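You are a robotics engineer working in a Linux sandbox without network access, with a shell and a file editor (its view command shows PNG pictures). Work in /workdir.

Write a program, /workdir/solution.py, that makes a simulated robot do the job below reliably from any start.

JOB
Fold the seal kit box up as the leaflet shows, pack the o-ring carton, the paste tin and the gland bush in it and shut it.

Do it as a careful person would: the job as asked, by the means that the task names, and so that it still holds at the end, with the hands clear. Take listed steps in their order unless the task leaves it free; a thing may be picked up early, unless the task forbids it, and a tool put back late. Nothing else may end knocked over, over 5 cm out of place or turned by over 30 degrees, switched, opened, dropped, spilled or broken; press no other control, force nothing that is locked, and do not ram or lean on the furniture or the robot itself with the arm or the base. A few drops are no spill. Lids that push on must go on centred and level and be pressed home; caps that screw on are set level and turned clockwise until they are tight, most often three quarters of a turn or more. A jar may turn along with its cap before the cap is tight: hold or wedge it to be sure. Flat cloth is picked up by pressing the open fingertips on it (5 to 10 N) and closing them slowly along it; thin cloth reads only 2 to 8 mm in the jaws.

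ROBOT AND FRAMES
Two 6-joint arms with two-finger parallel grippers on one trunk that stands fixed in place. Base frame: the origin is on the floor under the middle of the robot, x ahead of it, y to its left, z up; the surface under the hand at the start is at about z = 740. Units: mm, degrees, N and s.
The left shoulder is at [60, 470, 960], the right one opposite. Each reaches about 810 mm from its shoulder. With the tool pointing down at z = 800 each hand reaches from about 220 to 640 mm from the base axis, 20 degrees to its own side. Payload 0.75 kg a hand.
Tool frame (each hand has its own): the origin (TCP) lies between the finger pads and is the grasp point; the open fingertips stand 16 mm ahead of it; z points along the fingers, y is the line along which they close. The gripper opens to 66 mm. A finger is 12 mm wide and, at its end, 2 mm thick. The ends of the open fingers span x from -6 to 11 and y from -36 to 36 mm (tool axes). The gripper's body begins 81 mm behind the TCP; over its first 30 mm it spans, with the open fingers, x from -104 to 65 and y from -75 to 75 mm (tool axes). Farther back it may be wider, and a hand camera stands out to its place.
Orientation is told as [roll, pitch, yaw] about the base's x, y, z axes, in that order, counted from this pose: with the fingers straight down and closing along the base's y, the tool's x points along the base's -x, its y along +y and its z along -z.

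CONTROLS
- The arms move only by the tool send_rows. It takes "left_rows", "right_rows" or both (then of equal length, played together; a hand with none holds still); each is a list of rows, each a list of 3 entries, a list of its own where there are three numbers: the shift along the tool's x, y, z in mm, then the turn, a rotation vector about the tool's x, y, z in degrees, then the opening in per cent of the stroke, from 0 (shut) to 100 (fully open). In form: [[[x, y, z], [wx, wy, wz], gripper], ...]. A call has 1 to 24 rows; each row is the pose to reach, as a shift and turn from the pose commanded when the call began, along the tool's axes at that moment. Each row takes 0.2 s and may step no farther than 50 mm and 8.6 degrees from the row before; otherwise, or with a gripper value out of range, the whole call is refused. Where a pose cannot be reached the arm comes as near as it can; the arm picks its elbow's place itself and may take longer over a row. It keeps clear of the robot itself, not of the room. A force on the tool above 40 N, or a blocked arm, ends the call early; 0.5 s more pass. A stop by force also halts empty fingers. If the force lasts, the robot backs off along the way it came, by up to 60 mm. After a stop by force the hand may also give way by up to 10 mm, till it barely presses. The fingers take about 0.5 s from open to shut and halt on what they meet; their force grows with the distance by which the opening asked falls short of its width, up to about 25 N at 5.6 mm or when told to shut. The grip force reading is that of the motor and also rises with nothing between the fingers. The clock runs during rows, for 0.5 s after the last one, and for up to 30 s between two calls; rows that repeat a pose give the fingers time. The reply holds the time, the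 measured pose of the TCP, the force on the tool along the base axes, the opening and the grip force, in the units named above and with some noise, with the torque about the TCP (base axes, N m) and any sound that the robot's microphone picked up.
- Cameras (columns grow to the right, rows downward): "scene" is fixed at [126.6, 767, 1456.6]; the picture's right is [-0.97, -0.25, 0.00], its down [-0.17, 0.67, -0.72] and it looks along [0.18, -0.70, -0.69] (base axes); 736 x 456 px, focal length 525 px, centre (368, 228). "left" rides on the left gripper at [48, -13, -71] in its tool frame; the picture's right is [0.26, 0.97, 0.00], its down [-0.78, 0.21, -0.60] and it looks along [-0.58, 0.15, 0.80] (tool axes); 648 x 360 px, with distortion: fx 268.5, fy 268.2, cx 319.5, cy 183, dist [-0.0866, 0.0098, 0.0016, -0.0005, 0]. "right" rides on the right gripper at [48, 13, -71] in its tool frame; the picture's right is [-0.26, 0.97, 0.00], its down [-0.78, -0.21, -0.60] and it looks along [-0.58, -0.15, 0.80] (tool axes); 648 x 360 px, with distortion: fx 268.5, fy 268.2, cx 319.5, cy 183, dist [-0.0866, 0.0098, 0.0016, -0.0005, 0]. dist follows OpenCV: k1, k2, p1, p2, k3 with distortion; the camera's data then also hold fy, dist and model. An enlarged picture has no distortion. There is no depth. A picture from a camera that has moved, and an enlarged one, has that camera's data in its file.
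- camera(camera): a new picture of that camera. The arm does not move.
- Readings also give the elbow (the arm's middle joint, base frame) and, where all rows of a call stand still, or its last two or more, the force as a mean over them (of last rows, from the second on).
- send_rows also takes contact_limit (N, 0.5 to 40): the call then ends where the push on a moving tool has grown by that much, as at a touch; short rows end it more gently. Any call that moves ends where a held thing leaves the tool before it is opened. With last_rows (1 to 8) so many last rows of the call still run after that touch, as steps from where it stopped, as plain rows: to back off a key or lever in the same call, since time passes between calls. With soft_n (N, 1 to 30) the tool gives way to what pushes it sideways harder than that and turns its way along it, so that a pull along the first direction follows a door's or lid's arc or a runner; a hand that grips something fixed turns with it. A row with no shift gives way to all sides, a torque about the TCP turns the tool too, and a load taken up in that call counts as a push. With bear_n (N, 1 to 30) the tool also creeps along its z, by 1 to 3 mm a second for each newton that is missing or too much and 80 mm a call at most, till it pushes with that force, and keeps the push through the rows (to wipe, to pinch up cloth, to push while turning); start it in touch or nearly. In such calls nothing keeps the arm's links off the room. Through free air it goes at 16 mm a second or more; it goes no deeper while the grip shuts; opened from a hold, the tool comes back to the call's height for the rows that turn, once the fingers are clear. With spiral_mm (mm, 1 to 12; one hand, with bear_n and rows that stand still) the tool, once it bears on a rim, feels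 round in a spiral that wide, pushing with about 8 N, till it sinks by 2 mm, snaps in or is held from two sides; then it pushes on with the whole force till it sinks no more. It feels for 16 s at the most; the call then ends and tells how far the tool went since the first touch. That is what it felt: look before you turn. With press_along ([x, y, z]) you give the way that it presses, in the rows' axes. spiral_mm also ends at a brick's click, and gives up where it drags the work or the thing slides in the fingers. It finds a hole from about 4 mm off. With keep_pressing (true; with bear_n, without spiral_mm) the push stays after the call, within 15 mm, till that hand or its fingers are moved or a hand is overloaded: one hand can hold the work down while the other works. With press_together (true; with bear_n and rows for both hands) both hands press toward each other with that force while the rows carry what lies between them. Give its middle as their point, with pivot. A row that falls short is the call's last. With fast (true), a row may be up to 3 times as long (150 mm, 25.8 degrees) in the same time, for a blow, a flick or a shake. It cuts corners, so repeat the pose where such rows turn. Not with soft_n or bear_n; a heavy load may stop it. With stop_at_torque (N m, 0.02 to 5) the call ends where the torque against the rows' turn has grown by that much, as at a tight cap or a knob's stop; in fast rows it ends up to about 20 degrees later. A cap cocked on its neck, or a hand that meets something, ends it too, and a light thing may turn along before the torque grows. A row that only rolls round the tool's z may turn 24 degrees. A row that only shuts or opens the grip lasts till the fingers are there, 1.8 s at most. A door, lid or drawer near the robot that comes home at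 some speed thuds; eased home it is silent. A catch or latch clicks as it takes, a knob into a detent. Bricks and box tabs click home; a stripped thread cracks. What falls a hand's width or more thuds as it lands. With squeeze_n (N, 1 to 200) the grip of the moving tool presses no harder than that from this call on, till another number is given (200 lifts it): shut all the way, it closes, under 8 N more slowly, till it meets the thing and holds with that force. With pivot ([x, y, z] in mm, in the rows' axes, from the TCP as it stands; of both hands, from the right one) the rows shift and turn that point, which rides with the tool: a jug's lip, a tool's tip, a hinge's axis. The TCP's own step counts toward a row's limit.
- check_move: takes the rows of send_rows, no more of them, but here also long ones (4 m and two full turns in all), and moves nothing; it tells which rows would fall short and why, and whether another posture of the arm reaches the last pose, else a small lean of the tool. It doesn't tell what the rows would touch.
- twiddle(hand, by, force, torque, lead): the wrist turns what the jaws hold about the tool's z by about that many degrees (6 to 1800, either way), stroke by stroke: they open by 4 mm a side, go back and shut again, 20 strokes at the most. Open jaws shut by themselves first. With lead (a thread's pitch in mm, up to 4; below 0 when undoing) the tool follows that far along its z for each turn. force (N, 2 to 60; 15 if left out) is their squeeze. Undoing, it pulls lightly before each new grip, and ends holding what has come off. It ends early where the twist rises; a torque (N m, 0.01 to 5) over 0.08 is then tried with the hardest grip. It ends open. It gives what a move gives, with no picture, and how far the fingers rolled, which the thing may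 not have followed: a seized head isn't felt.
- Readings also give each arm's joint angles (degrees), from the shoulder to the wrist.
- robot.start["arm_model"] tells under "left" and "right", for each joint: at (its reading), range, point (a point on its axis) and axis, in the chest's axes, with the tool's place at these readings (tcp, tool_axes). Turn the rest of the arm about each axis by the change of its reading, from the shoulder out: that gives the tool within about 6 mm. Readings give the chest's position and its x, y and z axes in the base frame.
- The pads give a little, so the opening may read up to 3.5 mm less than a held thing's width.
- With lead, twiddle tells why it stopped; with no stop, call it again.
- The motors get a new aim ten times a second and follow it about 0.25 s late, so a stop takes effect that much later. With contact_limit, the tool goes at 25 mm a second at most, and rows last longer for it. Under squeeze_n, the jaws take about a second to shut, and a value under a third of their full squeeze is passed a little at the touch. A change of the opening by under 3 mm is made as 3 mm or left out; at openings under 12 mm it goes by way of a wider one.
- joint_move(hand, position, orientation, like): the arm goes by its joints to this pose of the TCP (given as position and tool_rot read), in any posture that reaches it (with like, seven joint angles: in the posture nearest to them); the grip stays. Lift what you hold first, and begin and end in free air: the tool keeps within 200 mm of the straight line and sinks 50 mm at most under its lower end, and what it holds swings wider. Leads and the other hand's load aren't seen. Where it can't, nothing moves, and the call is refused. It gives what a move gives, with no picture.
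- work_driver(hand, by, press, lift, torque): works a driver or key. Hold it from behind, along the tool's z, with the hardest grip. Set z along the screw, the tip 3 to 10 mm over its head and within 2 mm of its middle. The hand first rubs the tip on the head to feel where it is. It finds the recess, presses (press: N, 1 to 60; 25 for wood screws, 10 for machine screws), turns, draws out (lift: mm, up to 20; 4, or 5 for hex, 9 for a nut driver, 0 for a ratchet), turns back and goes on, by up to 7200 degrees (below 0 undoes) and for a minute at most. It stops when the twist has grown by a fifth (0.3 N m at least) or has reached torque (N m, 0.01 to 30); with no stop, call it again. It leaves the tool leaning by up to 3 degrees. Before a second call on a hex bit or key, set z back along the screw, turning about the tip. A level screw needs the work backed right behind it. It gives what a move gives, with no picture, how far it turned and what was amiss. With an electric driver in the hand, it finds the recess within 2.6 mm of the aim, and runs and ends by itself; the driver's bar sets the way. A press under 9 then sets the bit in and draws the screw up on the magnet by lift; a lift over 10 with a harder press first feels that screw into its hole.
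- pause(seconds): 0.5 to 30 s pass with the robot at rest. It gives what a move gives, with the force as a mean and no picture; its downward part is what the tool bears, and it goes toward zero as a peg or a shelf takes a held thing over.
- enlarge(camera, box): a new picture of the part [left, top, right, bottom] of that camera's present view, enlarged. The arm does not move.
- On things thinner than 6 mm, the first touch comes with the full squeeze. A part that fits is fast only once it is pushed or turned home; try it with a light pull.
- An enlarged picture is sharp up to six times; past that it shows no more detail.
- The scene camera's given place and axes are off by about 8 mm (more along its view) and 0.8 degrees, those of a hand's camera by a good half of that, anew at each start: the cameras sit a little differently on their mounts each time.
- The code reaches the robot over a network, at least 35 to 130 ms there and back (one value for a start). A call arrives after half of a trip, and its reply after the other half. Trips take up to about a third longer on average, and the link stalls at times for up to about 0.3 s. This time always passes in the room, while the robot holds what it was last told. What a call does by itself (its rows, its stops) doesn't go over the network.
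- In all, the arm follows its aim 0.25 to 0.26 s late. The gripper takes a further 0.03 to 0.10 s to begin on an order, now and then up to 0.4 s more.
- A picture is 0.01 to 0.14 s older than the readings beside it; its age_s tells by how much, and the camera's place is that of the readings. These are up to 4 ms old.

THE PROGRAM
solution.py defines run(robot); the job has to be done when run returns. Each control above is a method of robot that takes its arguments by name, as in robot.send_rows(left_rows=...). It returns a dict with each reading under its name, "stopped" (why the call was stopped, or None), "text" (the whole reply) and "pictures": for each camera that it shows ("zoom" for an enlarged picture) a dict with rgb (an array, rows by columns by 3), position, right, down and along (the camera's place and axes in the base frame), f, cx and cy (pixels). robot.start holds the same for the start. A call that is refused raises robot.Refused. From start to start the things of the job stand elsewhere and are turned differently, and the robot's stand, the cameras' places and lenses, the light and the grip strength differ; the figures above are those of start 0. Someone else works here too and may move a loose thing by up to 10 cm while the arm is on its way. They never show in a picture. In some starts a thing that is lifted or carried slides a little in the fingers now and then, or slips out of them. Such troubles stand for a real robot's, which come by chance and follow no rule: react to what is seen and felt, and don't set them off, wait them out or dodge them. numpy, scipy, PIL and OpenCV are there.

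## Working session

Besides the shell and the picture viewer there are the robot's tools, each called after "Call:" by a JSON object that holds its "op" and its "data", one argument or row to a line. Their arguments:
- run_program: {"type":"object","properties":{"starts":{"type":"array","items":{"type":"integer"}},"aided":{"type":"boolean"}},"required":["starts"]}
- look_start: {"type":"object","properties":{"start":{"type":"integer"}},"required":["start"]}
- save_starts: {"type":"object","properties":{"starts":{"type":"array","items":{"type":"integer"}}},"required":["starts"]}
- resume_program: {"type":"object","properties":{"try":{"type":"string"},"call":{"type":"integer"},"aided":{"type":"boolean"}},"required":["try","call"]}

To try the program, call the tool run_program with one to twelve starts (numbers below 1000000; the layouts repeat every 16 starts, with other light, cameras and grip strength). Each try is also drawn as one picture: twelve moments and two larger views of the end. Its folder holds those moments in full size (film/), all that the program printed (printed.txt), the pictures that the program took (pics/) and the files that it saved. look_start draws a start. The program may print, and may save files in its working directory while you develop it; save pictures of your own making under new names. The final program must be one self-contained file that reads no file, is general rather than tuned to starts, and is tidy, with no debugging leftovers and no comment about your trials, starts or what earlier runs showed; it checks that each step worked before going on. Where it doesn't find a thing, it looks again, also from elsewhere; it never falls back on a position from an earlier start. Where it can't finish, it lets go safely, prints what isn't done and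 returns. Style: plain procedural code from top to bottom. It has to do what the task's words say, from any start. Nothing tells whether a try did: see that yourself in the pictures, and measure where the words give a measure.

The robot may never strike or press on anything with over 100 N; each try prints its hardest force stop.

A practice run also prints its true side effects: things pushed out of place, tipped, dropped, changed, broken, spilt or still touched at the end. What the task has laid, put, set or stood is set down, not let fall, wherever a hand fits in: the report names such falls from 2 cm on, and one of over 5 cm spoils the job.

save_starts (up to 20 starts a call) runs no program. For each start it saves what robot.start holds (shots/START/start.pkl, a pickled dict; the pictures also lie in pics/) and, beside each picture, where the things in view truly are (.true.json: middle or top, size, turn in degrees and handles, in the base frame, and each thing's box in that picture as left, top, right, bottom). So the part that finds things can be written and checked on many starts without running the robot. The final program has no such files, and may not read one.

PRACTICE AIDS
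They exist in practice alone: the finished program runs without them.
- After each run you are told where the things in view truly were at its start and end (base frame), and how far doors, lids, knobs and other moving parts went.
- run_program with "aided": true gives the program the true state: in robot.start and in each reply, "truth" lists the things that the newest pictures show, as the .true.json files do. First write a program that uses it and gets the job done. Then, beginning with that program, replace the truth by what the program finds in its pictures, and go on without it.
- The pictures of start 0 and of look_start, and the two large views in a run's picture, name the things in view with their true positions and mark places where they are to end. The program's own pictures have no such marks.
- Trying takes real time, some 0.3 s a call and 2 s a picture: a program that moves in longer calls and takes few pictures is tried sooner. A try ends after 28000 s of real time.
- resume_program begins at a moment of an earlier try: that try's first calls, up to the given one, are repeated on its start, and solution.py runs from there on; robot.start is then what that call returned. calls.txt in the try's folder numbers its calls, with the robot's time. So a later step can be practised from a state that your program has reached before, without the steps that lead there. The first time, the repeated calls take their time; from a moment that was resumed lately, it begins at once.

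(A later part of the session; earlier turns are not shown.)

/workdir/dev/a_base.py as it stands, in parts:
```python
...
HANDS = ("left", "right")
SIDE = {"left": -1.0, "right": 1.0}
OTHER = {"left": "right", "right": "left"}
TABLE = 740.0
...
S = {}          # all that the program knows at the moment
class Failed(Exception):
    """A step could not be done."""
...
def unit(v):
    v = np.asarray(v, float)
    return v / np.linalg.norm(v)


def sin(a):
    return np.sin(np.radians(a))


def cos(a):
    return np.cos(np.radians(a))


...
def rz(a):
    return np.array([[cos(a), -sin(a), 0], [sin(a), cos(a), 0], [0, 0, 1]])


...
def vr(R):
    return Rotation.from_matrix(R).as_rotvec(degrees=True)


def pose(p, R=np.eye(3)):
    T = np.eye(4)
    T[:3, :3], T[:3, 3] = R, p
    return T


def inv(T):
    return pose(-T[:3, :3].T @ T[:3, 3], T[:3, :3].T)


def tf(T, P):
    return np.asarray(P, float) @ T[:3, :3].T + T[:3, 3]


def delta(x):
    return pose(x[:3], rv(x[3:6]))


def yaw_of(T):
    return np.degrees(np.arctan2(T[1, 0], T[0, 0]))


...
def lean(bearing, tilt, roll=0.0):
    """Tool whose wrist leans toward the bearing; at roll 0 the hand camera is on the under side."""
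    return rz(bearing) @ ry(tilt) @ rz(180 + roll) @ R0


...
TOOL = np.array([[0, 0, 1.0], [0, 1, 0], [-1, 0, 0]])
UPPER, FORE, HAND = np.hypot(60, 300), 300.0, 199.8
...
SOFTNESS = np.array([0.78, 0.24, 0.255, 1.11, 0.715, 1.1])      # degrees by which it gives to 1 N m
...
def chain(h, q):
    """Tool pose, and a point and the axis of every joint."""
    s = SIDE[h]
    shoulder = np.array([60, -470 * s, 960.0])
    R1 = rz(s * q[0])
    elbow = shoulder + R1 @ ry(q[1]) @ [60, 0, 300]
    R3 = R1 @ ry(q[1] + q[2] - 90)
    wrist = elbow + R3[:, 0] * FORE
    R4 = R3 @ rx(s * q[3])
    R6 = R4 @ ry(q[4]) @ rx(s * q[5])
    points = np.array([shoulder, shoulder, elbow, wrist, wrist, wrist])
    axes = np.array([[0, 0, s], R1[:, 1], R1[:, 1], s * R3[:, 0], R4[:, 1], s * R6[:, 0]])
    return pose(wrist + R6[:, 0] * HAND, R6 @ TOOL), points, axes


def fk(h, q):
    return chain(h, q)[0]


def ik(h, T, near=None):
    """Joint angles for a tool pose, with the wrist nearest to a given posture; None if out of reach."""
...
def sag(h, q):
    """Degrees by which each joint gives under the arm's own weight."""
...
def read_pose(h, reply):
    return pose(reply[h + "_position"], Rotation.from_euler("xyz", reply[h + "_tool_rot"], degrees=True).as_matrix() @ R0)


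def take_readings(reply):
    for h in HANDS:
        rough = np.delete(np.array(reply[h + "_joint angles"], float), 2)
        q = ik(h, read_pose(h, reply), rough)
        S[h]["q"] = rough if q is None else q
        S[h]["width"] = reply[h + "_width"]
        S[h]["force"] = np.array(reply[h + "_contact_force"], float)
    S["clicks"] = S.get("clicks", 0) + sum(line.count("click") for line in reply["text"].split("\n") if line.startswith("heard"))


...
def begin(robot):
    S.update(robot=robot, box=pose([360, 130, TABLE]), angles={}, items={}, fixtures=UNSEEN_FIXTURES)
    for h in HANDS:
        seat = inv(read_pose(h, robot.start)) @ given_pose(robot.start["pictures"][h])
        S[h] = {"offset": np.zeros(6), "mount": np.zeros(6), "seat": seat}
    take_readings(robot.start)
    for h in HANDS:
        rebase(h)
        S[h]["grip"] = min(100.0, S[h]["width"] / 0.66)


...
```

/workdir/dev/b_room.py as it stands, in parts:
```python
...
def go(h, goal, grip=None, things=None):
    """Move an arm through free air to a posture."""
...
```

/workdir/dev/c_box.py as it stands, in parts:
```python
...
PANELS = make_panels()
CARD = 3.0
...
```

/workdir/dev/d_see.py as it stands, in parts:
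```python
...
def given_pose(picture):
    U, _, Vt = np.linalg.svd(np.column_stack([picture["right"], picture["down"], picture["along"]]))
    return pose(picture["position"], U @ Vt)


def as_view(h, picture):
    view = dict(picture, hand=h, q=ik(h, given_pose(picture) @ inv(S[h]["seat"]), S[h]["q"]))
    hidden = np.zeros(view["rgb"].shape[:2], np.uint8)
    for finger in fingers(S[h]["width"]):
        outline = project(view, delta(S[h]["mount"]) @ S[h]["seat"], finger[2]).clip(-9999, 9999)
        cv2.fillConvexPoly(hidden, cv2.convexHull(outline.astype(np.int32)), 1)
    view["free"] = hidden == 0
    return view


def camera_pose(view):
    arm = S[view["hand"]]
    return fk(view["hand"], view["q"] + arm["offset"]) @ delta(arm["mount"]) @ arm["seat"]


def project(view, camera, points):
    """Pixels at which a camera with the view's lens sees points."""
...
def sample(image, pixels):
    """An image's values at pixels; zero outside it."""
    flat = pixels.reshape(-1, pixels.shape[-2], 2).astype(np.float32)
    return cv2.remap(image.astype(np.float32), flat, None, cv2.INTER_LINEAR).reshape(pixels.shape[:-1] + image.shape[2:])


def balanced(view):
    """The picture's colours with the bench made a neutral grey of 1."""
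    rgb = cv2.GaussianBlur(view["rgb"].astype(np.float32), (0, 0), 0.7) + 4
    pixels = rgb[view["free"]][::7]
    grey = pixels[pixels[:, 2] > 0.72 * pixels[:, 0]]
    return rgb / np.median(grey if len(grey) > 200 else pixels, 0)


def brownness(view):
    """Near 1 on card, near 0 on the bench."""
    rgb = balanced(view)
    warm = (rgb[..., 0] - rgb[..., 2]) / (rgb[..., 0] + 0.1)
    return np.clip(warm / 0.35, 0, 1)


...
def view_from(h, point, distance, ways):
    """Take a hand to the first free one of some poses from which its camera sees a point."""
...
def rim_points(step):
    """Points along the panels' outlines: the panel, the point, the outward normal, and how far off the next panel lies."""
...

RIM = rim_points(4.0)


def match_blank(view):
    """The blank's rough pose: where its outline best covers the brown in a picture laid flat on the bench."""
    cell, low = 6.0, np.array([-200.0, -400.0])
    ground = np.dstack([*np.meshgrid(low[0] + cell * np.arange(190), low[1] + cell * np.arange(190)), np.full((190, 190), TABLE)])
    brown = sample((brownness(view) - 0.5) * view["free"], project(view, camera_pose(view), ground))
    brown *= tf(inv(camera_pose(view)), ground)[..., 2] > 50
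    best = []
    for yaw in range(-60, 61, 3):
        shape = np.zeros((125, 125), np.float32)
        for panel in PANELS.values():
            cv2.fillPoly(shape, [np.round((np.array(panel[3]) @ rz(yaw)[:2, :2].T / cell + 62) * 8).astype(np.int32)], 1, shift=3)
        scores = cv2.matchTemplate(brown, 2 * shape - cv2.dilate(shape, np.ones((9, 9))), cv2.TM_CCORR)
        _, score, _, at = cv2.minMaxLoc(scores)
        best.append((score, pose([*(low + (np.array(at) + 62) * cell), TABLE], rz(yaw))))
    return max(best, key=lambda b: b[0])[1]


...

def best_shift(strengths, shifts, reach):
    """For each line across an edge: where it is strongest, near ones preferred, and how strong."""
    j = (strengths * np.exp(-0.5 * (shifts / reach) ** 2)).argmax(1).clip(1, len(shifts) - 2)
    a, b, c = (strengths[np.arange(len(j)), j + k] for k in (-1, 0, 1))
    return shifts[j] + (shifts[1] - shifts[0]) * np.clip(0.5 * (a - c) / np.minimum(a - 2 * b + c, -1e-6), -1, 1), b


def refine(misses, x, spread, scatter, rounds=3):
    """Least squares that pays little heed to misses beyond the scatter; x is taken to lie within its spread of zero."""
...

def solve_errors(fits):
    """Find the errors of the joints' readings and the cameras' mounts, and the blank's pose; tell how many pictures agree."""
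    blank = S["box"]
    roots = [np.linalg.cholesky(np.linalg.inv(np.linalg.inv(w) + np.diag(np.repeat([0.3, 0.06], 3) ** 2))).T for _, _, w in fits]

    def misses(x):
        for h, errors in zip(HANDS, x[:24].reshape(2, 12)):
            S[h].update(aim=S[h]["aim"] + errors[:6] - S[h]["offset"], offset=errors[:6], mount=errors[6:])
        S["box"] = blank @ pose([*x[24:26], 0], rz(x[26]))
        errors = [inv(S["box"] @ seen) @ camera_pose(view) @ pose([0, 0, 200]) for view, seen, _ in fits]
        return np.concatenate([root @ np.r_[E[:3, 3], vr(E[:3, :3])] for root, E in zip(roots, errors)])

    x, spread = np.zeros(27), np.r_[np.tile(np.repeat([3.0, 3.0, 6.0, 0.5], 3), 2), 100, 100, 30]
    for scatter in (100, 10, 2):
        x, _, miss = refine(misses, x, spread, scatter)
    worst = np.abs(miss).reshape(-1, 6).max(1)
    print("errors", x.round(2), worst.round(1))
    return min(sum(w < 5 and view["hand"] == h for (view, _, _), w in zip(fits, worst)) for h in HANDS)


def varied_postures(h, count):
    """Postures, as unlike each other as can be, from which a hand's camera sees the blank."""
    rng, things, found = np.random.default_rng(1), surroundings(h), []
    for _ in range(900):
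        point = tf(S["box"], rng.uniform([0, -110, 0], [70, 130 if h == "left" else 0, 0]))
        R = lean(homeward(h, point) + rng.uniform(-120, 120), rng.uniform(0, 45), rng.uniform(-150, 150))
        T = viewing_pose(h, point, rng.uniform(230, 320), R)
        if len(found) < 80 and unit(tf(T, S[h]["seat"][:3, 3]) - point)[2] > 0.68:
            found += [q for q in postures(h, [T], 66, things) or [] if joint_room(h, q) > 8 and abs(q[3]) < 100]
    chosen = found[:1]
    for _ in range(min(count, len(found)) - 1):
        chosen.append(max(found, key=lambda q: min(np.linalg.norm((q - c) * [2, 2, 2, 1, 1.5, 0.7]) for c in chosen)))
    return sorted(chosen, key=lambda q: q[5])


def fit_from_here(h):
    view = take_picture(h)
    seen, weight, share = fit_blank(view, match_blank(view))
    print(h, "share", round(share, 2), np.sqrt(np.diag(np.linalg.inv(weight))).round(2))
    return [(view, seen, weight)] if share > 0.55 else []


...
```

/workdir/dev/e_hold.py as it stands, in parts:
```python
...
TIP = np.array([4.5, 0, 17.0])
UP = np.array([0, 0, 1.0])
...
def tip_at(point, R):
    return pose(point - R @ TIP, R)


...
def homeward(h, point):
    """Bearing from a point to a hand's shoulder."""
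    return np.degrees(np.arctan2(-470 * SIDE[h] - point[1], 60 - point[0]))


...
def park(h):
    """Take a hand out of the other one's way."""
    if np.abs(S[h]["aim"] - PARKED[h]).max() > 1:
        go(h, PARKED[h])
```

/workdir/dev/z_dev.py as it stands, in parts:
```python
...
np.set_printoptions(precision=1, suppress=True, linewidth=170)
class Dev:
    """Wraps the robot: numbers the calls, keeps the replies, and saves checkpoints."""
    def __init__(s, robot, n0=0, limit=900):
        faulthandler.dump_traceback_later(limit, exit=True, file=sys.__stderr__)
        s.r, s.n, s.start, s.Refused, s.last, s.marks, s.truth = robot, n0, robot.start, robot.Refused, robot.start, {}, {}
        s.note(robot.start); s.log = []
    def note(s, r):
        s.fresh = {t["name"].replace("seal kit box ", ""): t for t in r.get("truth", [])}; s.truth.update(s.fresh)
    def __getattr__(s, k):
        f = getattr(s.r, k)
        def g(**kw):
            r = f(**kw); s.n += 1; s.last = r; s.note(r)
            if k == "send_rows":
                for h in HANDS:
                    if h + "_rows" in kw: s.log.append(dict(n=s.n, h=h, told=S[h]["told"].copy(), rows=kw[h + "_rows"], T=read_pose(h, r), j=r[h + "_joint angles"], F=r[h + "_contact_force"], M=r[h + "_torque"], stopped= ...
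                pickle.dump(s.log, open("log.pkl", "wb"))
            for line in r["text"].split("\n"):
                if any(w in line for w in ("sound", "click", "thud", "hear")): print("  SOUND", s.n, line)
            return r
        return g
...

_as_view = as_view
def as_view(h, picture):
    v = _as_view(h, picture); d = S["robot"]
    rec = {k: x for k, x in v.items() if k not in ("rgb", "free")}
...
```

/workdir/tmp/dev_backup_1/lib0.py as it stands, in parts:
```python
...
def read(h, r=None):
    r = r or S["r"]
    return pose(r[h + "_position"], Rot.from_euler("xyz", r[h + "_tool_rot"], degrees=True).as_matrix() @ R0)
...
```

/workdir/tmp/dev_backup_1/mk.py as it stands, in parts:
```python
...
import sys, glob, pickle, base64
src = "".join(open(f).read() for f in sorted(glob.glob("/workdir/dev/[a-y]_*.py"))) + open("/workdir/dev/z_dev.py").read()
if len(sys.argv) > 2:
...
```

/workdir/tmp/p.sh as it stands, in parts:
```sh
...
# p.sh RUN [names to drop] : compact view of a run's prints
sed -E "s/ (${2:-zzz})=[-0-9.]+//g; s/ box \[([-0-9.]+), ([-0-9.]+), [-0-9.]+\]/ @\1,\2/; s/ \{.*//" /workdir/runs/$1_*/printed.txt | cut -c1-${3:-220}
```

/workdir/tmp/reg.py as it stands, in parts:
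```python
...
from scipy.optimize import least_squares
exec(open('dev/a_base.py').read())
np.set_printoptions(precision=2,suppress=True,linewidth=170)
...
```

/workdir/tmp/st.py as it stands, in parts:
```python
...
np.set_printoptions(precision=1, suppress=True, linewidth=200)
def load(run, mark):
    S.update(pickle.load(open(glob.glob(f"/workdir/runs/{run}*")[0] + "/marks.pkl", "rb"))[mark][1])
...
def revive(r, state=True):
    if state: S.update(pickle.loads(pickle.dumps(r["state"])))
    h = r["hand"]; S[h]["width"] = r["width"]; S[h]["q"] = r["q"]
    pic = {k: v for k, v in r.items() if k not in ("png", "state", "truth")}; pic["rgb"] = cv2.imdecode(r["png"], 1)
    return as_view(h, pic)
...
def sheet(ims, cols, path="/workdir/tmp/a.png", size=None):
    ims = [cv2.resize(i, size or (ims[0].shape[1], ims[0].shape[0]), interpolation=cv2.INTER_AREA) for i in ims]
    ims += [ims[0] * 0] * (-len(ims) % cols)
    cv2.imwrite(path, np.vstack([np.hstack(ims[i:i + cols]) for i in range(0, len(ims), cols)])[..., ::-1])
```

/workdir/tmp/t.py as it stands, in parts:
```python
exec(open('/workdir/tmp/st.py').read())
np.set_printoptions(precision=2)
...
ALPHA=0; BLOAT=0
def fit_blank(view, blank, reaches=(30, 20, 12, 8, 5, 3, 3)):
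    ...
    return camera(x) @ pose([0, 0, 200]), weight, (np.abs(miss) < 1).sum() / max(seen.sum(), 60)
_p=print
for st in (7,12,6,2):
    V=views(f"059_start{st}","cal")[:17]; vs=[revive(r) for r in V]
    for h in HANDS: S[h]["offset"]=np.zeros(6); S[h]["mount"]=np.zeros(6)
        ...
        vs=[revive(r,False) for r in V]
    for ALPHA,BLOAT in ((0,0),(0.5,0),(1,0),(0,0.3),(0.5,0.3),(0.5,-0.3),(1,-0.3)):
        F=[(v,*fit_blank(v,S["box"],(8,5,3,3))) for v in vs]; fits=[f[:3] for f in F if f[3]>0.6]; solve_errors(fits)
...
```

```bash
cd /workdir; python3 - <<'E'
s=open('tmp/t.py').read()
s=s[:s.index("    for ALPHA,BLOAT in ((0,0)")]+'''    ALPHA,BLOAT=0.5,0.15
    F=[(v,*fit_blank(v,S["box"],(8,5,3,3))) for v in vs]; fits=[f[:3] for f in F if f[3]>0.6]
    D[st]=[(v["hand"],v["q"],S[v["hand"]]["seat"],seen,w) for v,seen,w in fits]
pickle.dump(D,open("/workdir/tmp/cal.pkl","wb"))
'''
s=s.replace("_p=print","_p=print; D={}").replace('"cal")[:17]','"cal")[:34]')
open('tmp/t.py','w').write(s)
E
timeout 550 python3 tmp/t.py; cat > tmp/t2.py <<'E'
exec(open('/workdir/tmp/st.py').read())
np.set_printoptions(precision=2)
TRUE={12:(312,55,-3.4),6:(297,114,22),7:(370,237,-4),2:(367,116,32)}
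D=pickle.load(open("/workdir/tmp/cal.pkl","rb"))
for st,fits in D.items():
    roots=[np.linalg.cholesky(np.linalg.inv(np.linalg.inv(f[4])+np.diag(np.repeat([0.3,0.06],3)**2))).T for f in fits]
    G=[sag(f[0],f[1])/SOFTNESS for f in fits]
    for mode in ("base","flex","lash","both","links","lens"):
        def errs(x):
            B=pose([*TRUE[st][:2],740],rz(TRUE[st][2]))@pose([*x[24:26],0],rz(x[26])); out=[]
            for (h,q,seat,seen,w),g in zip(fits,G):
                e=x[:24].reshape(2,12)[HANDS.index(h)]
                T=fk(h,q+e[:6]+x[27:33]*g+x[33:39]*np.tanh(g/0.05)); _,pts,_=chain(h,q)
                T[:3,3]+=unit(pts[2]-pts[1])*x[39]+unit(pts[3]-pts[2])*x[40]+UP*x[41]
                E=inv(B@seen)@T@delta(e[6:])@seat@pose([0,0,200]); out.append(np.r_[E[:3,3],vr(E[:3,:3])])
            return np.array(out)
        def misses(x): return np.concatenate([r@e for r,e in zip(roots,errs(x))])
        sp=np.r_[np.tile(np.repeat([3.0,3,6,0.5],3),2),100,100,30,np.full(6,1. if mode in("flex","both") else 1e-4),np.full(6,1. if mode in("lash","both") else 1e-4),np.full(3,5. if mode=="links" else 1e-4)]
        if mode=="lens": continue
        x=np.zeros(42)
        for sc in (100,10,2): x,_,m=refine(misses,x,sp,sc)
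        print(st,mode,len(fits),"chi",np.sqrt(np.mean(np.minimum(m*m,25))).round(2),np.median(abs(errs(x)),0),"box",x[24:27],{"flex":x[27:33],"lash":x[33:39],"both":x[27:39],"links":x[39:]}.get(mode,""))
E
timeout 550 python3 tmp/t2.py
```

```text
7 base 34 chi 1.6 [0.66 0.29 0.56 0.17 0.2  0.13] box [ 2.25  0.24 -0.05] 
7 flex 34 chi 1.56 [0.65 0.37 0.36 0.14 0.19 0.1 ] box [ 2.48  0.15 -0.04] [ 0.   -0.06  0.1  -0.16 -0.64  0.15]
7 lash 34 chi 1.57 [0.6  0.36 0.5  0.17 0.19 0.09] box [ 1.57  0.36 -0.01] [ 0.   -0.05  0.03  0.02 -0.06  0.06]
7 both 34 chi 1.55 [0.72 0.33 0.31 0.16 0.2  0.09] box [ 2.38  0.42 -0.01] [ 0.   -0.06  0.09 -0.54  0.08  0.01  0.    0.03 -0.04  0.06 -0.11  0.03]
7 links 34 chi 1.55 [0.6  0.31 0.36 0.17 0.19 0.11] box [ 1.37 -0.2  -0.17] [-1.08  0.09 -0.5 ]
12 base 34 chi 1.79 [0.59 0.54 0.57 0.21 0.2  0.08] box [6.05 0.5  0.07] 
12 flex 34 chi 1.78 [0.51 0.49 0.47 0.19 0.23 0.08] box [ 4.12  0.9  -0.03] [ 0.    0.07  0.15  0.36  0.02 -0.28]
12 lash 34 chi 1.78 [0.61 0.55 0.61 0.18 0.18 0.1 ] box [5.88 0.44 0.08] [ 0.   -0.09  0.03 -0.   -0.02 -0.08]
12 both 34 chi 1.76 [0.52 0.44 0.46 0.19 0.25 0.1 ] box [4.2  0.79 0.01] [ 0.    0.07  0.11  1.27  0.02 -0.02  0.   -0.2   0.05 -0.12 -0.01 -0.07]
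12 links 34 chi 1.58 [0.62 0.55 0.61 0.18 0.19 0.05] box [ 1.45  0.73 -0.19] [-2.34 -2.45 -1.32]
6 base 15 chi 1.03 [0.48 0.56 0.42 0.22 0.23 0.1 ] box [ 6.17 -1.39 -0.37] 
6 flex 15 chi 1.0 [0.56 0.58 0.41 0.23 0.25 0.14] box [ 6.3  -1.51 -0.45] [ 0.   -0.02  0.08 -0.32 -0.51 -0.35]
6 lash 15 chi 1.0 [0.52 0.58 0.44 0.23 0.23 0.12] box [ 6.18 -1.29 -0.38] [ 0.    0.05 -0.08 -0.01 -0.05 -0.1 ]
6 both 15 chi 0.97 [0.47 0.57 0.4  0.23 0.25 0.1 ] box [ 6.53 -1.55 -0.44] [ 0.   -0.03  0.1  -0.92 -0.19 -0.    0.    0.08 -0.13  0.09 -0.04 -0.11]
6 links 15 chi 0.96 [0.56 0.52 0.37 0.23 0.23 0.13] box [ 6.52 -1.52 -0.4 ] [ 0.56 -0.02  0.85]
2 base 16 chi 1.12 [0.6  0.58 0.39 0.23 0.17 0.08] box [ 3.1  -2.67  0.01] 
2 flex 16 chi 1.11 [0.66 0.58 0.48 0.2  0.16 0.1 ] box [ 2.57 -2.23  0.  ] [ 0.    0.02  0.04 -0.04 -0.26 -0.12]
2 lash 16 chi 1.13 [0.65 0.58 0.4  0.22 0.18 0.1 ] box [ 3.01 -2.43  0.03] [ 0.   -0.03 -0.02  0.01 -0.03 -0.06]
2 both 16 chi 1.1 [0.66 0.54 0.47 0.18 0.16 0.1 ] box [ 2.67 -2.42 -0.01] [ 0.    0.02  0.02 -0.53 -0.61 -0.    0.   -0.05 -0.02  0.07  0.06 -0.05]
2 links 16 chi 1.06 [0.53 0.5  0.41 0.23 0.2  0.08] box [ 1.27 -1.96 -0.08] [-0.39 -1.23 -0.9 ]
```

```bash
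cd /workdir; python3 - <<'E'
s=open('tmp/t2.py').read()
s=s.replace('("base","flex","lash","both","links","lens")','("base","links","half","old")')
s=s.replace("unit(pts[2]-pts[1])*x[39]+unit(pts[3]-pts[2])*x[40]+UP*x[41]","link(h,q,x)")
s=s.replace("for st,fits in D.items():","""def link(h,q,x):
    _,pts,_=chain(h,q); y=x[39:].reshape(2,5)[HANDS.index(h)]
    return unit(pts[2]-pts[1])*y[0]+unit(pts[3]-pts[2])*y[1]+y[2:]
OLD={"left":[0.29, -0.37, 0.29, 0.54, -1.18, -0.15],"right":[-1.94, -1.01, 0.82, 5.13, 0.03, -1.57]}
for st,fits in D.items():
    ref=None""")
s=s.replace('np.full(3,5. if mode=="links" else 1e-4)','np.full(10,2. if mode=="links" else 1e-4)').replace("np.zeros(42)","np.zeros(49)")
s=s.replace("def misses(x): return np.concatenate([r@e for r,e in zip(roots,errs(x))])","def misses(x): return np.concatenate([r@e for r,e in zip(roots,errs(x))][:17 if mode=='half' else 99])")
s=s.replace('''        if mode=="lens": continue''','''        if mode=="old" and st!=12 or mode=="half" and len(fits)<20: continue''')
s+='''        if mode=="old": x[:6],x[12:18],x[24:]=OLD["left"],OLD["right"],0
        B0=pose([*TRUE[st][:2],740],rz(TRUE[st][2])); B=B0@pose([*x[24:26],0],rz(x[26])); tips=[]
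        if ref is None: QS=[(h,q-x[:24].reshape(2,12)[i,:6]) for i,h in enumerate(HANDS) for p in ((300,50,745),(450,100,745),(380,-50 if i else 300,745)) for t,r in ((10,90),(40,0),(35,-80)) for q in [ik(h,tip_at(np.array(p),lean(homeward(h,p),t,r)))] if q is not None]
        for h,q in QS: tips.append(tf(inv(B),tf(fk(h,q+x[:24].reshape(2,12)[HANDS.index(h),:6]),TIP)+link(h,q,x)))
        if ref is None: ref=np.array(tips)
        else:
            d=np.array(tips)-ref; L=np.array([h=="left" for h,_ in QS]); print("    tips left",d[L].mean(0),d[L].std(0),"right",d[~L].mean(0),d[~L].std(0))
'''
open('tmp/t2.py','w').write(s)
E
timeout 550 python3 tmp/t2.py
```

```text
7 base 34 chi 1.6 [0.66 0.29 0.56 0.17 0.2  0.13] box [ 2.25  0.24 -0.05] 
7 links 34 chi 1.3 [0.41 0.54 0.41 0.17 0.17 0.08] box [ 1.94 -2.24 -0.48] [ 1.4   2.11  0.03  1.95  2.23 -1.79  0.37 -0.03 -1.95 -1.43]
    tips left [-1.14  0.12  1.09] [0.49 0.58 0.22] right [ 1.54  0.42 -1.21] [0.61 0.47 0.4 ]
7 half 34 chi 1.5 [0.69 0.3  0.51 0.16 0.21 0.12] box [ 2.27  0.42 -0.02] 
    tips left [-0.05 -0.01  0.13] [0.01 0.03 0.02] right [ 0.02  0.23 -0.35] [0.06 0.15 0.07]
12 base 34 chi 1.79 [0.59 0.54 0.57 0.21 0.2  0.08] box [6.05 0.5  0.07] 
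12 links 34 chi 1.4 [0.48 0.48 0.37 0.18 0.16 0.05] box [ 2.6  -1.22 -0.36] [ 0.89  0.97 -0.04  3.25  0.81 -1.85 -1.79  0.04 -3.25 -0.4 ]
    tips left [0.13 0.54 0.67] [0.54 0.38 0.04] right [-0.42 -0.89  0.19] [1.08 0.83 0.21]
12 half 34 chi 1.7 [0.61 0.46 0.54 0.2  0.19 0.08] box [5.62 0.41 0.01] 
    tips left [-0.09 -0.05  0.08] [0.05 0.03 0.02] right [0.35 0.05 0.11] [0.1  0.08 0.03]
12 old 34 chi 1.79 [0.59 0.54 0.57 0.21 0.2  0.08] box [6.05 0.5  0.07] 
    tips left [ 1.28 -1.77  0.34] [0.68 0.77 0.06] right [ 0.89  0.57 -1.37] [0.41 1.07 0.28]
6 base 15 chi 1.03 [0.48 0.56 0.42 0.22 0.23 0.1 ] box [ 6.17 -1.39 -0.37] 
6 links 15 chi 0.81 [0.36 0.58 0.36 0.21 0.22 0.12] box [ 6.43 -2.51 -0.42] [ 2.71  0.08  0.02  0.34  0.34 -0.42  0.3  -0.02 -0.34 -0.13]
    tips left [-0.1   0.24  1.55] [0.27 0.54 0.31] right [ 0.07  0.07 -0.29] [0.05 0.04 0.12]
2 base 16 chi 1.12 [0.6  0.58 0.39 0.23 0.17 0.08] box [ 3.1  -2.67  0.01] 
2 links 16 chi 1.02 [0.6  0.52 0.43 0.25 0.2  0.08] box [ 2.09 -1.59 -0.08] [ 0.33 -0.5   0.02  1.77 -0.46  0.06 -0.18 -0.02 -1.77  0.95]
    tips left [0.1  0.12 0.28] [0.24 0.26 0.06] right [-0.66 -0.86  0.89] [0.34 0.33 0.13]
```

```bash
cd /workdir; cat > tmp/t2.py <<'E'
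exec(open('/workdir/tmp/st.py').read())
np.set_printoptions(precision=2)
TRUE={12:(312,55,-3.4),6:(297,114,22),7:(370,237,-4),2:(367,116,32)}
D=pickle.load(open("/workdir/tmp/cal.pkl","rb"))
M={"base":(0,1),"lengths":(2,2.),"shift":(3,2.),"tilt":(2,0.5),"gear":(6,0.01),"zoom":(1,0.01),"cos":(12,0.5),"lenshift":(5,2.),"flex":(6,1.),"wrist":(3,2.),"side":(1,2.)}
def extra(mode,h,q,y,g):
    if mode=="gear": q=q+y*(q-[0,20,70,0,80,0])
    if mode=="cos": q=q+y[:6]*sin(q)+y[6:]*cos(q)
    if mode=="flex": q=q+y*g
    T,pts,ax=chain(h,q)
    if mode in("lengths","lenshift"): T[:3,3]+=unit(pts[2]-pts[1])*y[0]+unit(pts[3]-pts[2])*y[1]
    if mode in("shift","lenshift"): T[:3,3]+=y[-3:]
    if mode=="wrist": T[:3,3]+=ax[4]*y[0]+np.cross(ax[3],ax[4])*y[1]+np.cross(ax[5],ax[4])*y[2]
    if mode=="side": T[:3,3]+=ax[1]*y[0]
    if mode=="tilt": T=pose(pts[0])@delta(np.r_[0,0,0,y,0])@pose(-pts[0])@T
    return T
for mode,(n,sd) in M.items():
  line=f"{mode:9s}"
  for st,fits in D.items():
    fits=fits[17:] if len(fits)>20 else fits
    roots=[np.linalg.cholesky(np.linalg.inv(np.linalg.inv(f[4])+np.diag(np.repeat([0.3,0.06],3)**2))).T for f in fits]
    G=[sag(f[0],f[1])/SOFTNESS for f in fits]
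    def misses(x):
        B=pose([*TRUE[st][:2],740],rz(TRUE[st][2]))@pose([*x[24:26],0],rz(x[26])); out=[]
        for (h,q,seat,seen,w),g,r in zip(fits,G,roots):
            i=HANDS.index(h); e=x[12*i:12*i+12]; y=x[27+n*i:27+n*i+n]*sd
            C=extra(mode,h,q+e[:6],y,g)@delta(e[6:])@seat
            if mode=="zoom": c=seen@pose([0,0,-200]); C=C@pose([0,0,y[0]*c[2,3]/-c[2,2]])
            E=inv(B@seen)@C@pose([0,0,200]); out.append(r@np.r_[E[:3,3],vr(E[:3,:3])])
        return np.concatenate(out)
    sp=np.r_[np.tile(np.repeat([3.0,3,6,0.5],3),2),100,100,30,np.ones(2*n)]; x=np.zeros(27+2*n)
    for sc in (100,10,2): x,W,m=refine(misses,x,sp,sc,2)
    ev=(4*np.log(1+m*m/4)).sum()+((x/sp)**2).sum()+np.linalg.slogdet(W)[1]
    line+=f" | {st}: {ev:5.0f} x{x[24]:5.1f}"
  print(line)
E
timeout 550 python3 tmp/t2.py
```

```text
base      | 7:   294 x  2.1 | 12:   325 x  6.5 | 6:   204 x  6.2 | 2:   230 x  3.1
lengths   | 7:   290 x  1.0 | 12:   296 x  1.8 | 6:   202 x  6.3 | 2:   235 x  1.2
shift     | 7:   286 x  0.3 | 12:   283 x  2.9 | 6:   206 x  6.5 | 2:   227 x  2.1
tilt      | 7:   268 x  2.2 | 12:   328 x  6.5 | 6:   200 x  6.8 | 2:   229 x  3.6
gear      | 7:   328 x  1.6 | 12:   345 x  2.2 | 6:   242 x  6.6 | 2:   265 x  1.6
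zoom      | 7:   297 x  2.0 | 12:   326 x  6.9 | 6:   207 x  6.2 | 2:   235 x  3.0
cos       | 7:   335 x  1.8 | 12:   356 x  2.6 | 6:   248 x  6.7 | 2:   267 x  1.3
lenshift  | 7:   285 x  1.3 | 12:   287 x  2.5 | 6:   206 x  6.5 | 2:   234 x  2.1
flex      | 7:   314 x  2.4 | 12:   343 x  4.1 | 6:   225 x  6.7 | 2:   256 x  2.2
wrist     | 7:   294 x  1.1 | 12:   328 x  4.9 | 6:   216 x  6.6 | 2:   243 x  2.5
side      | 7:   293 x  2.2 | 12:   321 x  6.6 | 6:   208 x  6.3 | 2:   224 x  3.4
```

```bash
cd /workdir; python3 - <<'E'
s=open('dev/a_base.py').read()
s=s.replace('''    return pose(wrist + R6[:, 0] * HAND, R6 @ TOOL), points, axes
''','''    base = S[h]["base"]
    return base @ pose(wrist + R6[:, 0] * HAND, R6 @ TOOL), tf(base, points), axes @ base[:3, :3].T
''')
s=s.replace('''    s = SIDE[h]
    d = T[:3, 3] - T[:3, 2] * HAND''','''    s, T = SIDE[h], inv(S[h]["base"]) @ T
    d = T[:3, 3] - T[:3, 2] * HAND''')
s=s.replace('''q = ik(h, read_pose(h, reply), rough)''','''q = ik(h, S[h]["base"] @ read_pose(h, reply), rough)''')
s=s.replace('''"mount": np.zeros(6), "seat": seat}''','''"mount": np.zeros(6), "base": np.eye(4), "seat": seat}''')
open('dev/a_base.py','w').write(s)

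s=open('dev/d_see.py').read()
s=s.replace('''q=ik(h, given_pose(picture) @ inv(S[h]["seat"]), S[h]["q"]))''','''q=ik(h, S[h]["base"] @ given_pose(picture) @ inv(S[h]["seat"])))''')
i,j=s.index("def match_blank"),s.index("def best_shift")
s=s[:i]+'''def match_blank(view, within, turn):
    """The blank's rough pose near the last one: where its outline best covers the brown in a picture laid flat on the bench."""
    cell, half = 6.0, 62 + within // 6
    ticks = cell * np.arange(-half, half + 1)
    ground = tf(S["box"], np.dstack([*np.meshgrid(ticks, ticks), np.zeros((len(ticks),) * 2)]))
    brown = sample((brownness(view) - 0.45) * view["free"], project(view, camera_pose(view), ground))
    best = []
    for yaw in range(-turn, turn + 1, 3):
        shape = np.zeros((125, 125), np.float32)
        for panel in PANELS.values():
            cv2.fillPoly(shape, [np.round((np.array(panel[3]) @ rz(yaw)[:2, :2].T / cell + 62) * 8).astype(np.int32)], 1, shift=3)
        _, score, _, at = cv2.minMaxLoc(cv2.matchTemplate(brown, 2 * shape - cv2.dilate(shape, np.ones((9, 9))), cv2.TM_CCORR))
        best.append((score, S["box"] @ pose([*ticks[np.array(at) + 62], 0], rz(yaw))))
    return max(best, key=lambda b: b[0])[1]


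def fit_blank(view, blank):
    """From the flat blank's outline: the share of it that fits, the pose of a point ahead of the camera, and that pose's weight."""
    start, x = inv(blank) @ camera_pose(view) @ AHEAD, np.zeros(6)
    points, normals = RIM[1][RIM[3] > 6], RIM[2][RIM[3] > 6]
    points = points - np.outer(((tf(start, -AHEAD[:3, 3]) - points) * normals).sum(1) > 0, UP) * CARD / 2
    warm = np.maximum(balanced(view) @ [1, 0, -1], 0)

    def pixels(x, points):
        return project(view, start @ delta(x) @ inv(AHEAD), points)

    for reach in (30, 20, 12, 8, 5, 3, 3):
        p = pixels(x, points)
        n = (pixels(x, points + np.cross(UP, normals)) - p) @ [[0, 1], [-1, 0]]
        n /= np.linalg.norm(n, axis=1)[:, None] + 1e-9
        shifts = np.arange(-reach - 1, reach + 1.1, 0.5)
        lines = p[:, None] + n[:, None] * shifts[:, None]
        profile, free = sample(warm, lines), sample(view["free"], lines) > 0.99
        drop = (profile[:, :-4] - profile[:, 4:]) * free[:, :-4] * free[:, 4:] / (profile.max(1)[:, None] + 0.12)
        shift, strength = best_shift(drop, shifts[2:-2] - 0.15, reach)
        seen = free[:, len(shifts) // 2]
        good = seen & (strength > 0.12)
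        targets = (p + n * shift[:, None])[good]
        x, weight, miss = refine(lambda y: ((pixels(y, points[good]) - targets) * n[good]).sum(1) * 3 / reach, x, np.repeat([20.0, 6.0], 3), 0.6)
    return (np.abs(miss) < 1).sum() / max(seen.sum(), 60), start @ delta(x), weight


'''+s[j:]
i,j=s.index("def solve_errors"),s.index("def varied_postures")
s=s[:i]+'''def set_errors(h, errors):
    """Take an arm's joint readings, its camera's mount and its own mount to be off by so much."""
    arm, shoulder = S[h], pose([60, -470 * SIDE[h], 960])
    base = shoulder @ delta(np.r_[errors[12:], 0]) @ inv(shoulder)
    arm.update(aim=arm["aim"] + errors[:6] - arm["offset"], told=base @ inv(arm["base"]) @ arm["told"],
               offset=errors[:6], mount=errors[6:12], base=base)


def solve_errors(fits):
    """Find the arms' errors and the blank's pose that explain the pictures best; tell how many pictures of each hand agree."""
    blank = S["box"]
    roots = [np.linalg.cholesky(np.linalg.inv(np.linalg.inv(w) + np.diag(np.repeat([0.3, 0.06], 3) ** 2))).T for _, _, w in fits]

    def misses(x):
        set_errors("left", x[:17])
        set_errors("right", x[17:34])
        S["box"] = blank @ pose([*x[34:36], 0], rz(x[36]))
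        errors = [inv(S["box"] @ seen) @ camera_pose(view) @ AHEAD for view, seen, _ in fits]
        return np.concatenate([root @ np.r_[E[:3, 3], vr(E[:3, :3])] for root, E in zip(roots, errors)])

    x, spread = np.zeros(37), np.r_[np.tile(np.repeat([3.0, 6.0, 0.5, 2.0, 0.25], [6, 3, 3, 3, 2]), 2), 100, 100, 30]
    for scatter in (100, 10, 2):
        x, _, miss = refine(misses, x, spread, scatter, 2)
    worst = np.abs(miss).reshape(-1, 6).max(1)
    note("errors", x.round(2), worst.round(1))
    return min(sum(w < 6 and view["hand"] == h for (view, _, _), w in zip(fits, worst)) for h in HANDS)


'''+s[j:]
i=s.index("def fit_from_here")
s=s[:i]+'''def calibrate(views):
    for rough in (True, False, False):
        fits = []
        for view in [as_view(view["hand"], view) for view in views]:
            guesses = [S["box"], match_blank(view, 48, 9)] if rough else [S["box"]]
            share, seen, weight = max((fit_blank(view, guess) for guess in guesses), key=lambda fit: fit[0])
            fits += [(view, seen, weight)] if share > 0.6 else []
        agreed = solve_errors(fits) if fits else 0
    return agreed >= 6


def find_blank():
    """Find the flat blank, and learn from many views of it where the hands and their cameras truly are."""
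    for spot in ((380, 130), (330, 250), (420, 20), (300, 100)):
        park("right")
        view_from("left", np.r_[spot, TABLE], 380, [(0, -10, 0), (0, 0, 0), (0, 10, 0)])
        views = [take_picture("left")]
        share, seen, _ = fit_blank(views[0], match_blank(views[0], 210, 60))
        if share < 0.6:
            continue
        T = camera_pose(views[0]) @ AHEAD @ inv(seen)
        S["box"] = pose([*T[:2, 3], TABLE], rz(yaw_of(T)))
        for h in HANDS:
            park(OTHER[h])
            for q in varied_postures(h, 9):
                go(h, q, 100)
                views.append(take_picture(h))
        if calibrate(views):
            return
    raise Failed("the flat box was not found")
'''
s=s.replace("RIM = rim_points(4.0)\n","RIM = rim_points(4.0)\nAHEAD = pose([0, 0, 200])\n")
open('dev/d_see.py','w').write(s)
# dev prints go to a file, so that the run's reply stays short
s=open('dev/z_dev.py').read()
s=s.replace("class Dev:",'''_print = print
def note(*a):
    with open("notes.txt", "a") as f: _print(*a, file=f)
print = note
class Dev:''')
s=s.replace('''_as_view = as_view
def as_view(h, picture):
    v = _as_view(h, picture); d = S["robot"]''','''_take_picture = take_picture
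def take_picture(h, *a):
    v = _take_picture(h, *a); d = S["robot"]''')
open('dev/z_dev.py','w').write(s)
s=open('tmp/st.py').read()
s=s.replace("def load(run, mark):","note = print\ndef load(run, mark):").replace('''    h = r["hand"];''','''    for h in HANDS: S[h].setdefault("base", np.eye(4))
    h = r["hand"];''')
open('tmp/st.py','w').write(s)
E
sed -i 's#printed.txt#notes.txt#' tmp/p.sh
cat > tmp/t.py <<'E'
exec(open('/workdir/tmp/st.py').read())
import time
note=lambda *a:None
ims=[]
for st in (7,12,6,2):
    V=views(f"059_start{st}","cal")[:17]; vs=[revive(r) for r in V]; t=time.time()
    ok=calibrate(vs); print(st,ok,S["box"][:3,3],yaw_of(S["box"]),round(time.time()-t,1))
    pickle.dump({h:S[h] for h in HANDS},open(f"/workdir/tmp/cal{st}.pkl","wb"))
    for r in views(f"059_start{st}","survey"):
        v=revive(r,False); im=v["rgb"].copy(); im[~v["free"],2]=90; ims.append(im)
sheet(ims,5,size=(389,216))
E
timeout 550 python3 tmp/t.py
```

```text
7 True [371.1 237.1 740. ] -4.152527947301385 4.0
12 False [321.1  58.3 740. ] -2.7161966034791494 3.5
6 True [304.2 114.6 740. ] 21.601785648947907 3.5
2 True [370.1 115.7 740. ] 31.967999494636956 3.8
```

View /workdir/tmp/a.png

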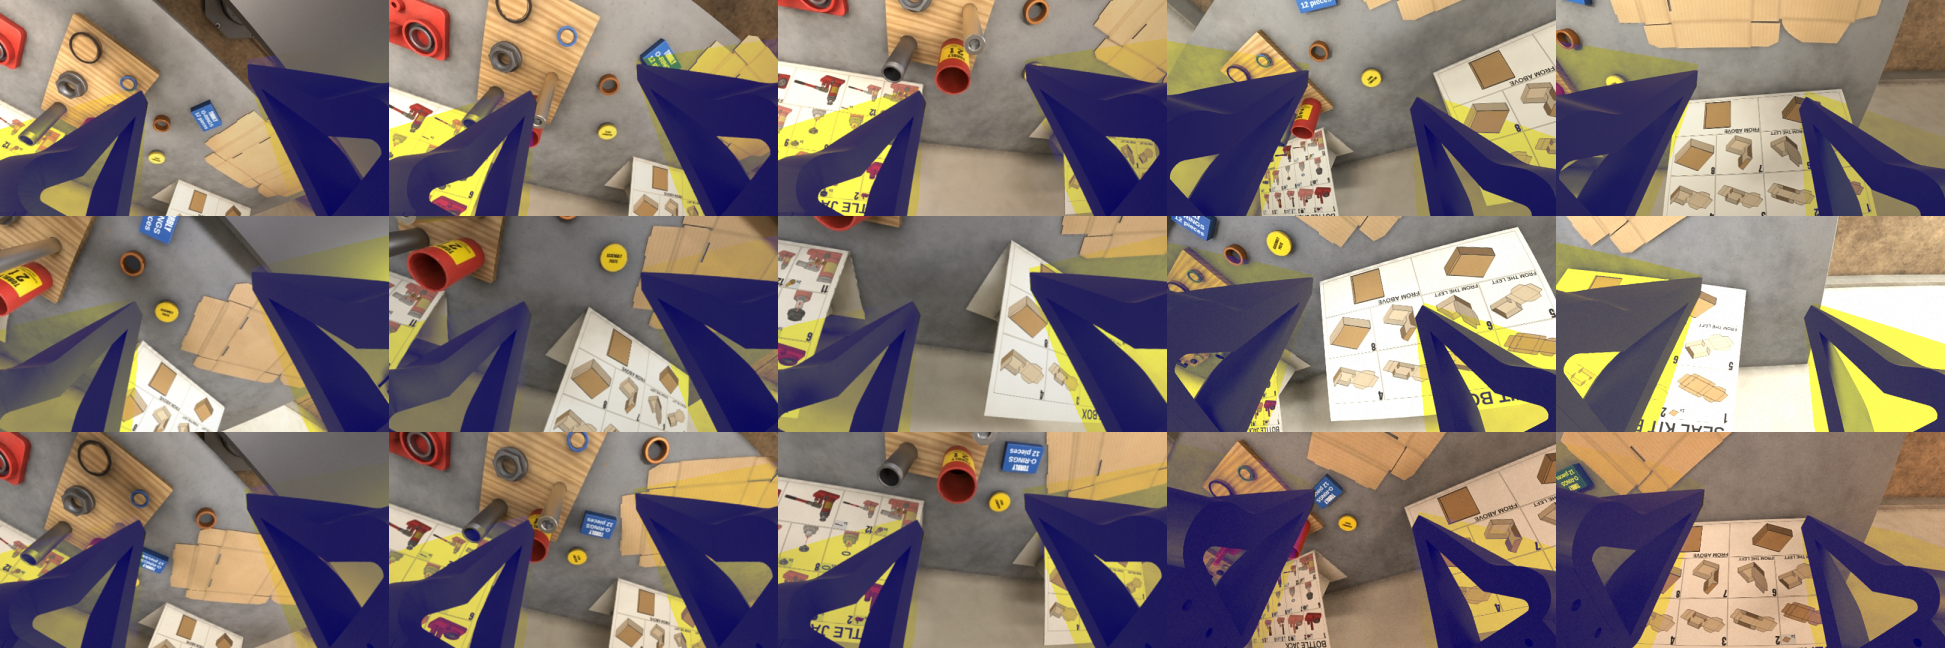

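```bash
cd /workdir; cat > tmp/t.py <<'E'
exec(open('/workdir/tmp/st.py').read())
V=views(f"059_start12","cal")[:17]; vs=[revive(r) for r in V]; print(S["box"][:3,3],yaw_of(S["box"]))
for rough in (True,False,False):
    fits=[]
    for view in [as_view(view["hand"], view) for view in vs]:
        guesses = [S["box"], match_blank(view, 48, 9)] if rough else [S["box"]]
        F=[fit_blank(view, guess) for guess in guesses]
        share, seen, weight = max(F, key=lambda fit: fit[0])
        E=inv(S["box"] @ seen) @ camera_pose(view) @ AHEAD
        if view["hand"]=="right": print([round(f[0],2) for f in F],E[:3,3],vr(E[:3,:3]),np.sqrt(np.diag(np.linalg.inv(weight))))
        fits += [(view, seen, weight)] if share > 0.6 else []
    solve_errors(fits)
E
timeout 550 python3 tmp/t.py
```

```text
[317.5  59.3 740. ] -3.026105942854403
[np.float64(0.79), np.float64(0.79)] [-5.8  4.2 -1.5] [ 6.1  6.8 -0.9] [1.2 1.  1.1 0.3 0.5 0.1]
[np.float64(0.32), np.float64(0.4)] [  8.8 -29.3 -16.9] [-5.7 -2.2 -5.2] [1.6 1.  1.4 0.5 0.6 0.2]
[np.float64(0.67), np.float64(0.66)] [ -3.8  -5.4 -16.6] [ 5.2 -2.2 -0.6] [0.7 0.4 0.7 0.1 0.2 0.2]
[np.float64(0.7), np.float64(0.63)] [ -4.1  19.1 -18.2] [-1.  -3.4 -3.8] [0.3 0.4 0.4 0.1 0.1 0.1]
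[np.float64(0.94), np.float64(0.95)] [-10.9  -7.8 -15.4] [-2.2  0.2 -4.4] [0.8 0.7 0.5 0.3 0.3 0.1]
[np.float64(0.84), np.float64(0.84)] [  0.8   5.9 -12.5] [-1.3  3.6  3.2] [1.2 0.7 1.4 0.4 0.5 0.2]
[np.float64(0.62), np.float64(0.67)] [ 5.2 -4.9  2.1] [-1.1  3.2 -1.3] [1.7 1.1 1.  0.5 0.6 0.1]
[np.float64(0.81), np.float64(0.28)] [ 8.1 12.3  1.2] [-1.6  4.2 -0.6] [0.4 0.4 0.3 0.1 0.1 0.1]
errors [-0.7 -0.1 -0.1  0.5 -1.2 -0.3  5.9 -0.9 -0.  -0.3  0.2  0.  -0.1  0.8 -0.1  0.   0.  -2.4 -0.7 -0.   4.7 -0.1 -2.8 -2.3 -2.9 13.9  0.1 -0.2 -0.1  0.  -0.8  0.2  0.1  0.2  3.9 -2.1  0.3] [ 2.3  1.1  1.4  1.5  1.1  2.8  1.5  1.5  0.6 17.9 20.4  9.4 13.  11.2 30.7  4.2]
[np.float64(0.77)] [-7.6  7.4 19.9] [ 3.1  3.2 -0.2] [1.1 0.9 1.2 0.3 0.5 0.1]
[np.float64(0.38)] [13.6 -8.4 -2.3] [-9.  -4.  -2.8] [1.6 0.5 1.1 0.3 0.6 0.2]
[np.float64(0.65)] [  4.7   6.2 -10.8] [ 0.9 -1.6  1.4] [0.7 0.4 0.7 0.1 0.2 0.2]
[np.float64(0.63)] [ 2.2  5.  -8.6] [ 1.  -0.1  0.4] [0.4 0.7 0.6 0.1 0.2 0.1]
[np.float64(0.95)] [-3.4 -3.1 -4.9] [-2.2  0.6 -0.2] [0.7 0.7 0.4 0.3 0.3 0.1]
[np.float64(0.8)] [-4.6 -0.1 -0. ] [0.1 0.3 0. ] [1.1 0.6 1.1 0.3 0.5 0.2]
[np.float64(0.63)] [-1.7 -3.7 18.1] [-1.4 -0.3  0.5] [1.6 0.9 1.  0.4 0.5 0.1]
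[np.float64(0.81)] [-1.3  0.9 -0.6] [ 0.2  0.5 -0.1] [0.4 0.3 0.3 0.1 0.1 0.1]
errors [-0.7 -0.1 -0.1  0.5 -1.2 -0.3  5.8 -0.7 -0.2 -0.3  0.3  0.  -0.   1.1 -0.1 -0.   0.  -2.3 -0.4 -0.1  4.6 -0.  -2.9 -2.2 -4.  13.1 -0.1 -0.  -0.1  0.  -1.1  0.4  0.1 -0.  -0.5  0.1 -0. ] [ 1.1  1.1  2.2  1.5  1.2  2.9  1.7  1.1  0.7 12.6 20.1 16.8  9.1 10.7 29.4  7. ]
[np.float64(0.78)] [-7.6  7.5 19.8] [ 3.3  3.7 -0.2] [1.1 0.9 1.2 0.3 0.5 0.1]
[np.float64(0.67)] [-3.7  0.  -0.2] [-0.5  0.3 -0. ] [0.8 0.6 0.4 0.3 0.3 0.2]
[np.float64(0.64)] [  4.1   6.2 -11.1] [ 1.3 -1.4  1.2] [0.8 0.4 0.7 0.1 0.2 0.2]
[np.float64(0.61)] [  2.3   6.  -11.1] [ 1.8 -0.1  0.3] [0.4 0.8 0.7 0.1 0.2 0.1]
[np.float64(0.95)] [-4.  -3.2 -5.2] [-2.   0.8 -0.5] [0.7 0.7 0.4 0.3 0.3 0.1]
[np.float64(0.8)] [-5.   0.1 -0.2] [0.1 0.7 0. ] [1.1 0.6 1.1 0.3 0.5 0.2]
[np.float64(0.65)] [-1.6 -3.  17.7] [-1.3 -0.   0.3] [1.7 0.9 1.1 0.4 0.6 0.1]
[np.float64(0.81)] [-2.   1.  -0.8] [ 0.3  0.8 -0.2] [0.4 0.3 0.3 0.1 0.1 0.1]
errors [-0.7 -0.1 -0.1  0.5 -1.2 -0.3  5.9 -0.8 -0.1 -0.3  0.2  0.  -0.   2.1 -0.1 -0.  -0.  -2.  -0.6  0.   4.5 -0.3 -2.8 -1.6 -3.5 15.4 -0.1 -0.1 -0.1  0.  -2.1  2.4  0.1 -0.1  0.2  1.2  0.1] [ 1.5  1.1  2.2  1.7  1.3  2.   1.4  1.2  1.  12.2  4.8 20.9 21.  11.4  9.  26.   8.6]
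```

```bash
cd /workdir; cat > tmp/t.py <<'E'
exec(open('/workdir/tmp/st.py').read())
V=views(f"059_start12","cal")[:17]
for r in V[8:]:
    v=revive(r); print(r["n"],r["hand"],r["q"],v["q"],r["state"][r["hand"]]["aim"],r["state"][r["hand"]]["q"])
E
timeout 550 python3 tmp/t.py; sed -n 1,45p runs/059_start12/calls.txt | cut -c1-160 | tail -28
```

```text
21 left [ 24.1   7.  119.6  43.8  42.2 131.6] [ 24.1   7.  119.6  43.8  42.2 131.6] [ 23.7   6.8 119.8  44.4  42.1 130.6] [ 23.9   7.1 119.6  43.9  42.1 131.1]
26 right [  87.2   22.6  102.9  -56.2   47.7 -160.9] [  87.2   22.6  102.9  -56.2   47.7 -160.9] [  87.    22.6  102.6  -56.6   47.6 -160.9] [  87.1   22.8  102.7  -56.3   47.6 -160.8]
28 right [  65.5   53.5   35.4  -16.5  101.6 -102.7] [  65.5   53.5   35.4  -16.5  101.6 -102.7] [  65.5   54.    34.5  -16.8  102.1 -102.8] [  65.5   53.8   34.8  -16.7  101.8 -102.8]
30 right [ 40.8  21.   91.7  26.5  65.5 -39. ] [ 40.8  21.   91.7  26.5  65.5 -39. ] [ 40.9  20.8  91.5  26.3  65.4 -38.8] [ 40.8  21.2  91.4  26.3  65.5 -39.1]
32 right [ 87.5  36.4  80.8 -46.6  72.  -10.4] [ 87.5  36.4  80.8 -46.6  72.  -10.4] [ 87.1  36.6  80.7 -47.3  72.  -10.3] [ 87.3  36.5  80.5 -46.6  72.1 -10.6]
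35 right [ 52.7   6.2 116.8  37.   29.4  34.4] [ 52.7   6.2 116.8  37.   29.4  34.4] [ 52.7   6.1 117.   37.3  28.9  34.2] [ 52.7   6.4 116.7  37.   29.3  34.3]
37 right [ 67.9  51.   35.3 -16.9  94.8 148.3] [ 67.9  51.   35.3 -16.9  94.8 148.3] [ 68.   51.3  35.  -16.9  94.9 148.5] [ 68.   51.4  34.6 -16.7  95.1 148.2]
39 right [ 79.6   5.4 120.1 -42.1  31.5 149. ] [ 79.6   5.4 120.1 -42.1  31.5 149. ] [ 79.4   5.2 120.4 -43.1  31.2 149.3] [ 79.6   5.7 119.8 -42.2  31.6 149.2]
41 right [ 41.9  17.6  97.4  32.4  40.4 166.6] [ 41.9  17.6  97.4  32.4  40.4 166.6] [ 42.1  17.6  97.2  32.3  39.8 166.6] [ 42.   17.8  97.   32.1  40.2 166.7]
18 37.0 s send_rows
19 37.1 s camera
20 41.7 s send_rows
21 41.8 s camera
22 47.3 s send_rows
23 48.3 s send_rows
24 54.0 s send_rows
25 59.5 s send_rows
26 59.6 s camera
27 64.5 s send_rows
28 64.7 s camera
29 69.4 s send_rows
30 69.5 s camera
31 73.1 s send_rows
32 73.2 s camera
33 78.8 s send_rows
34 79.8 s send_rows
35 79.9 s camera
36 84.7 s send_rows
37 84.8 s camera
38 87.6 s send_rows
39 87.7 s camera
40 92.5 s send_rows
41 92.6 s camera
42 98.7 s send_rows
43 100.0 s send_rows
44 102.0 s send_rows
45 102.1 s camera
```

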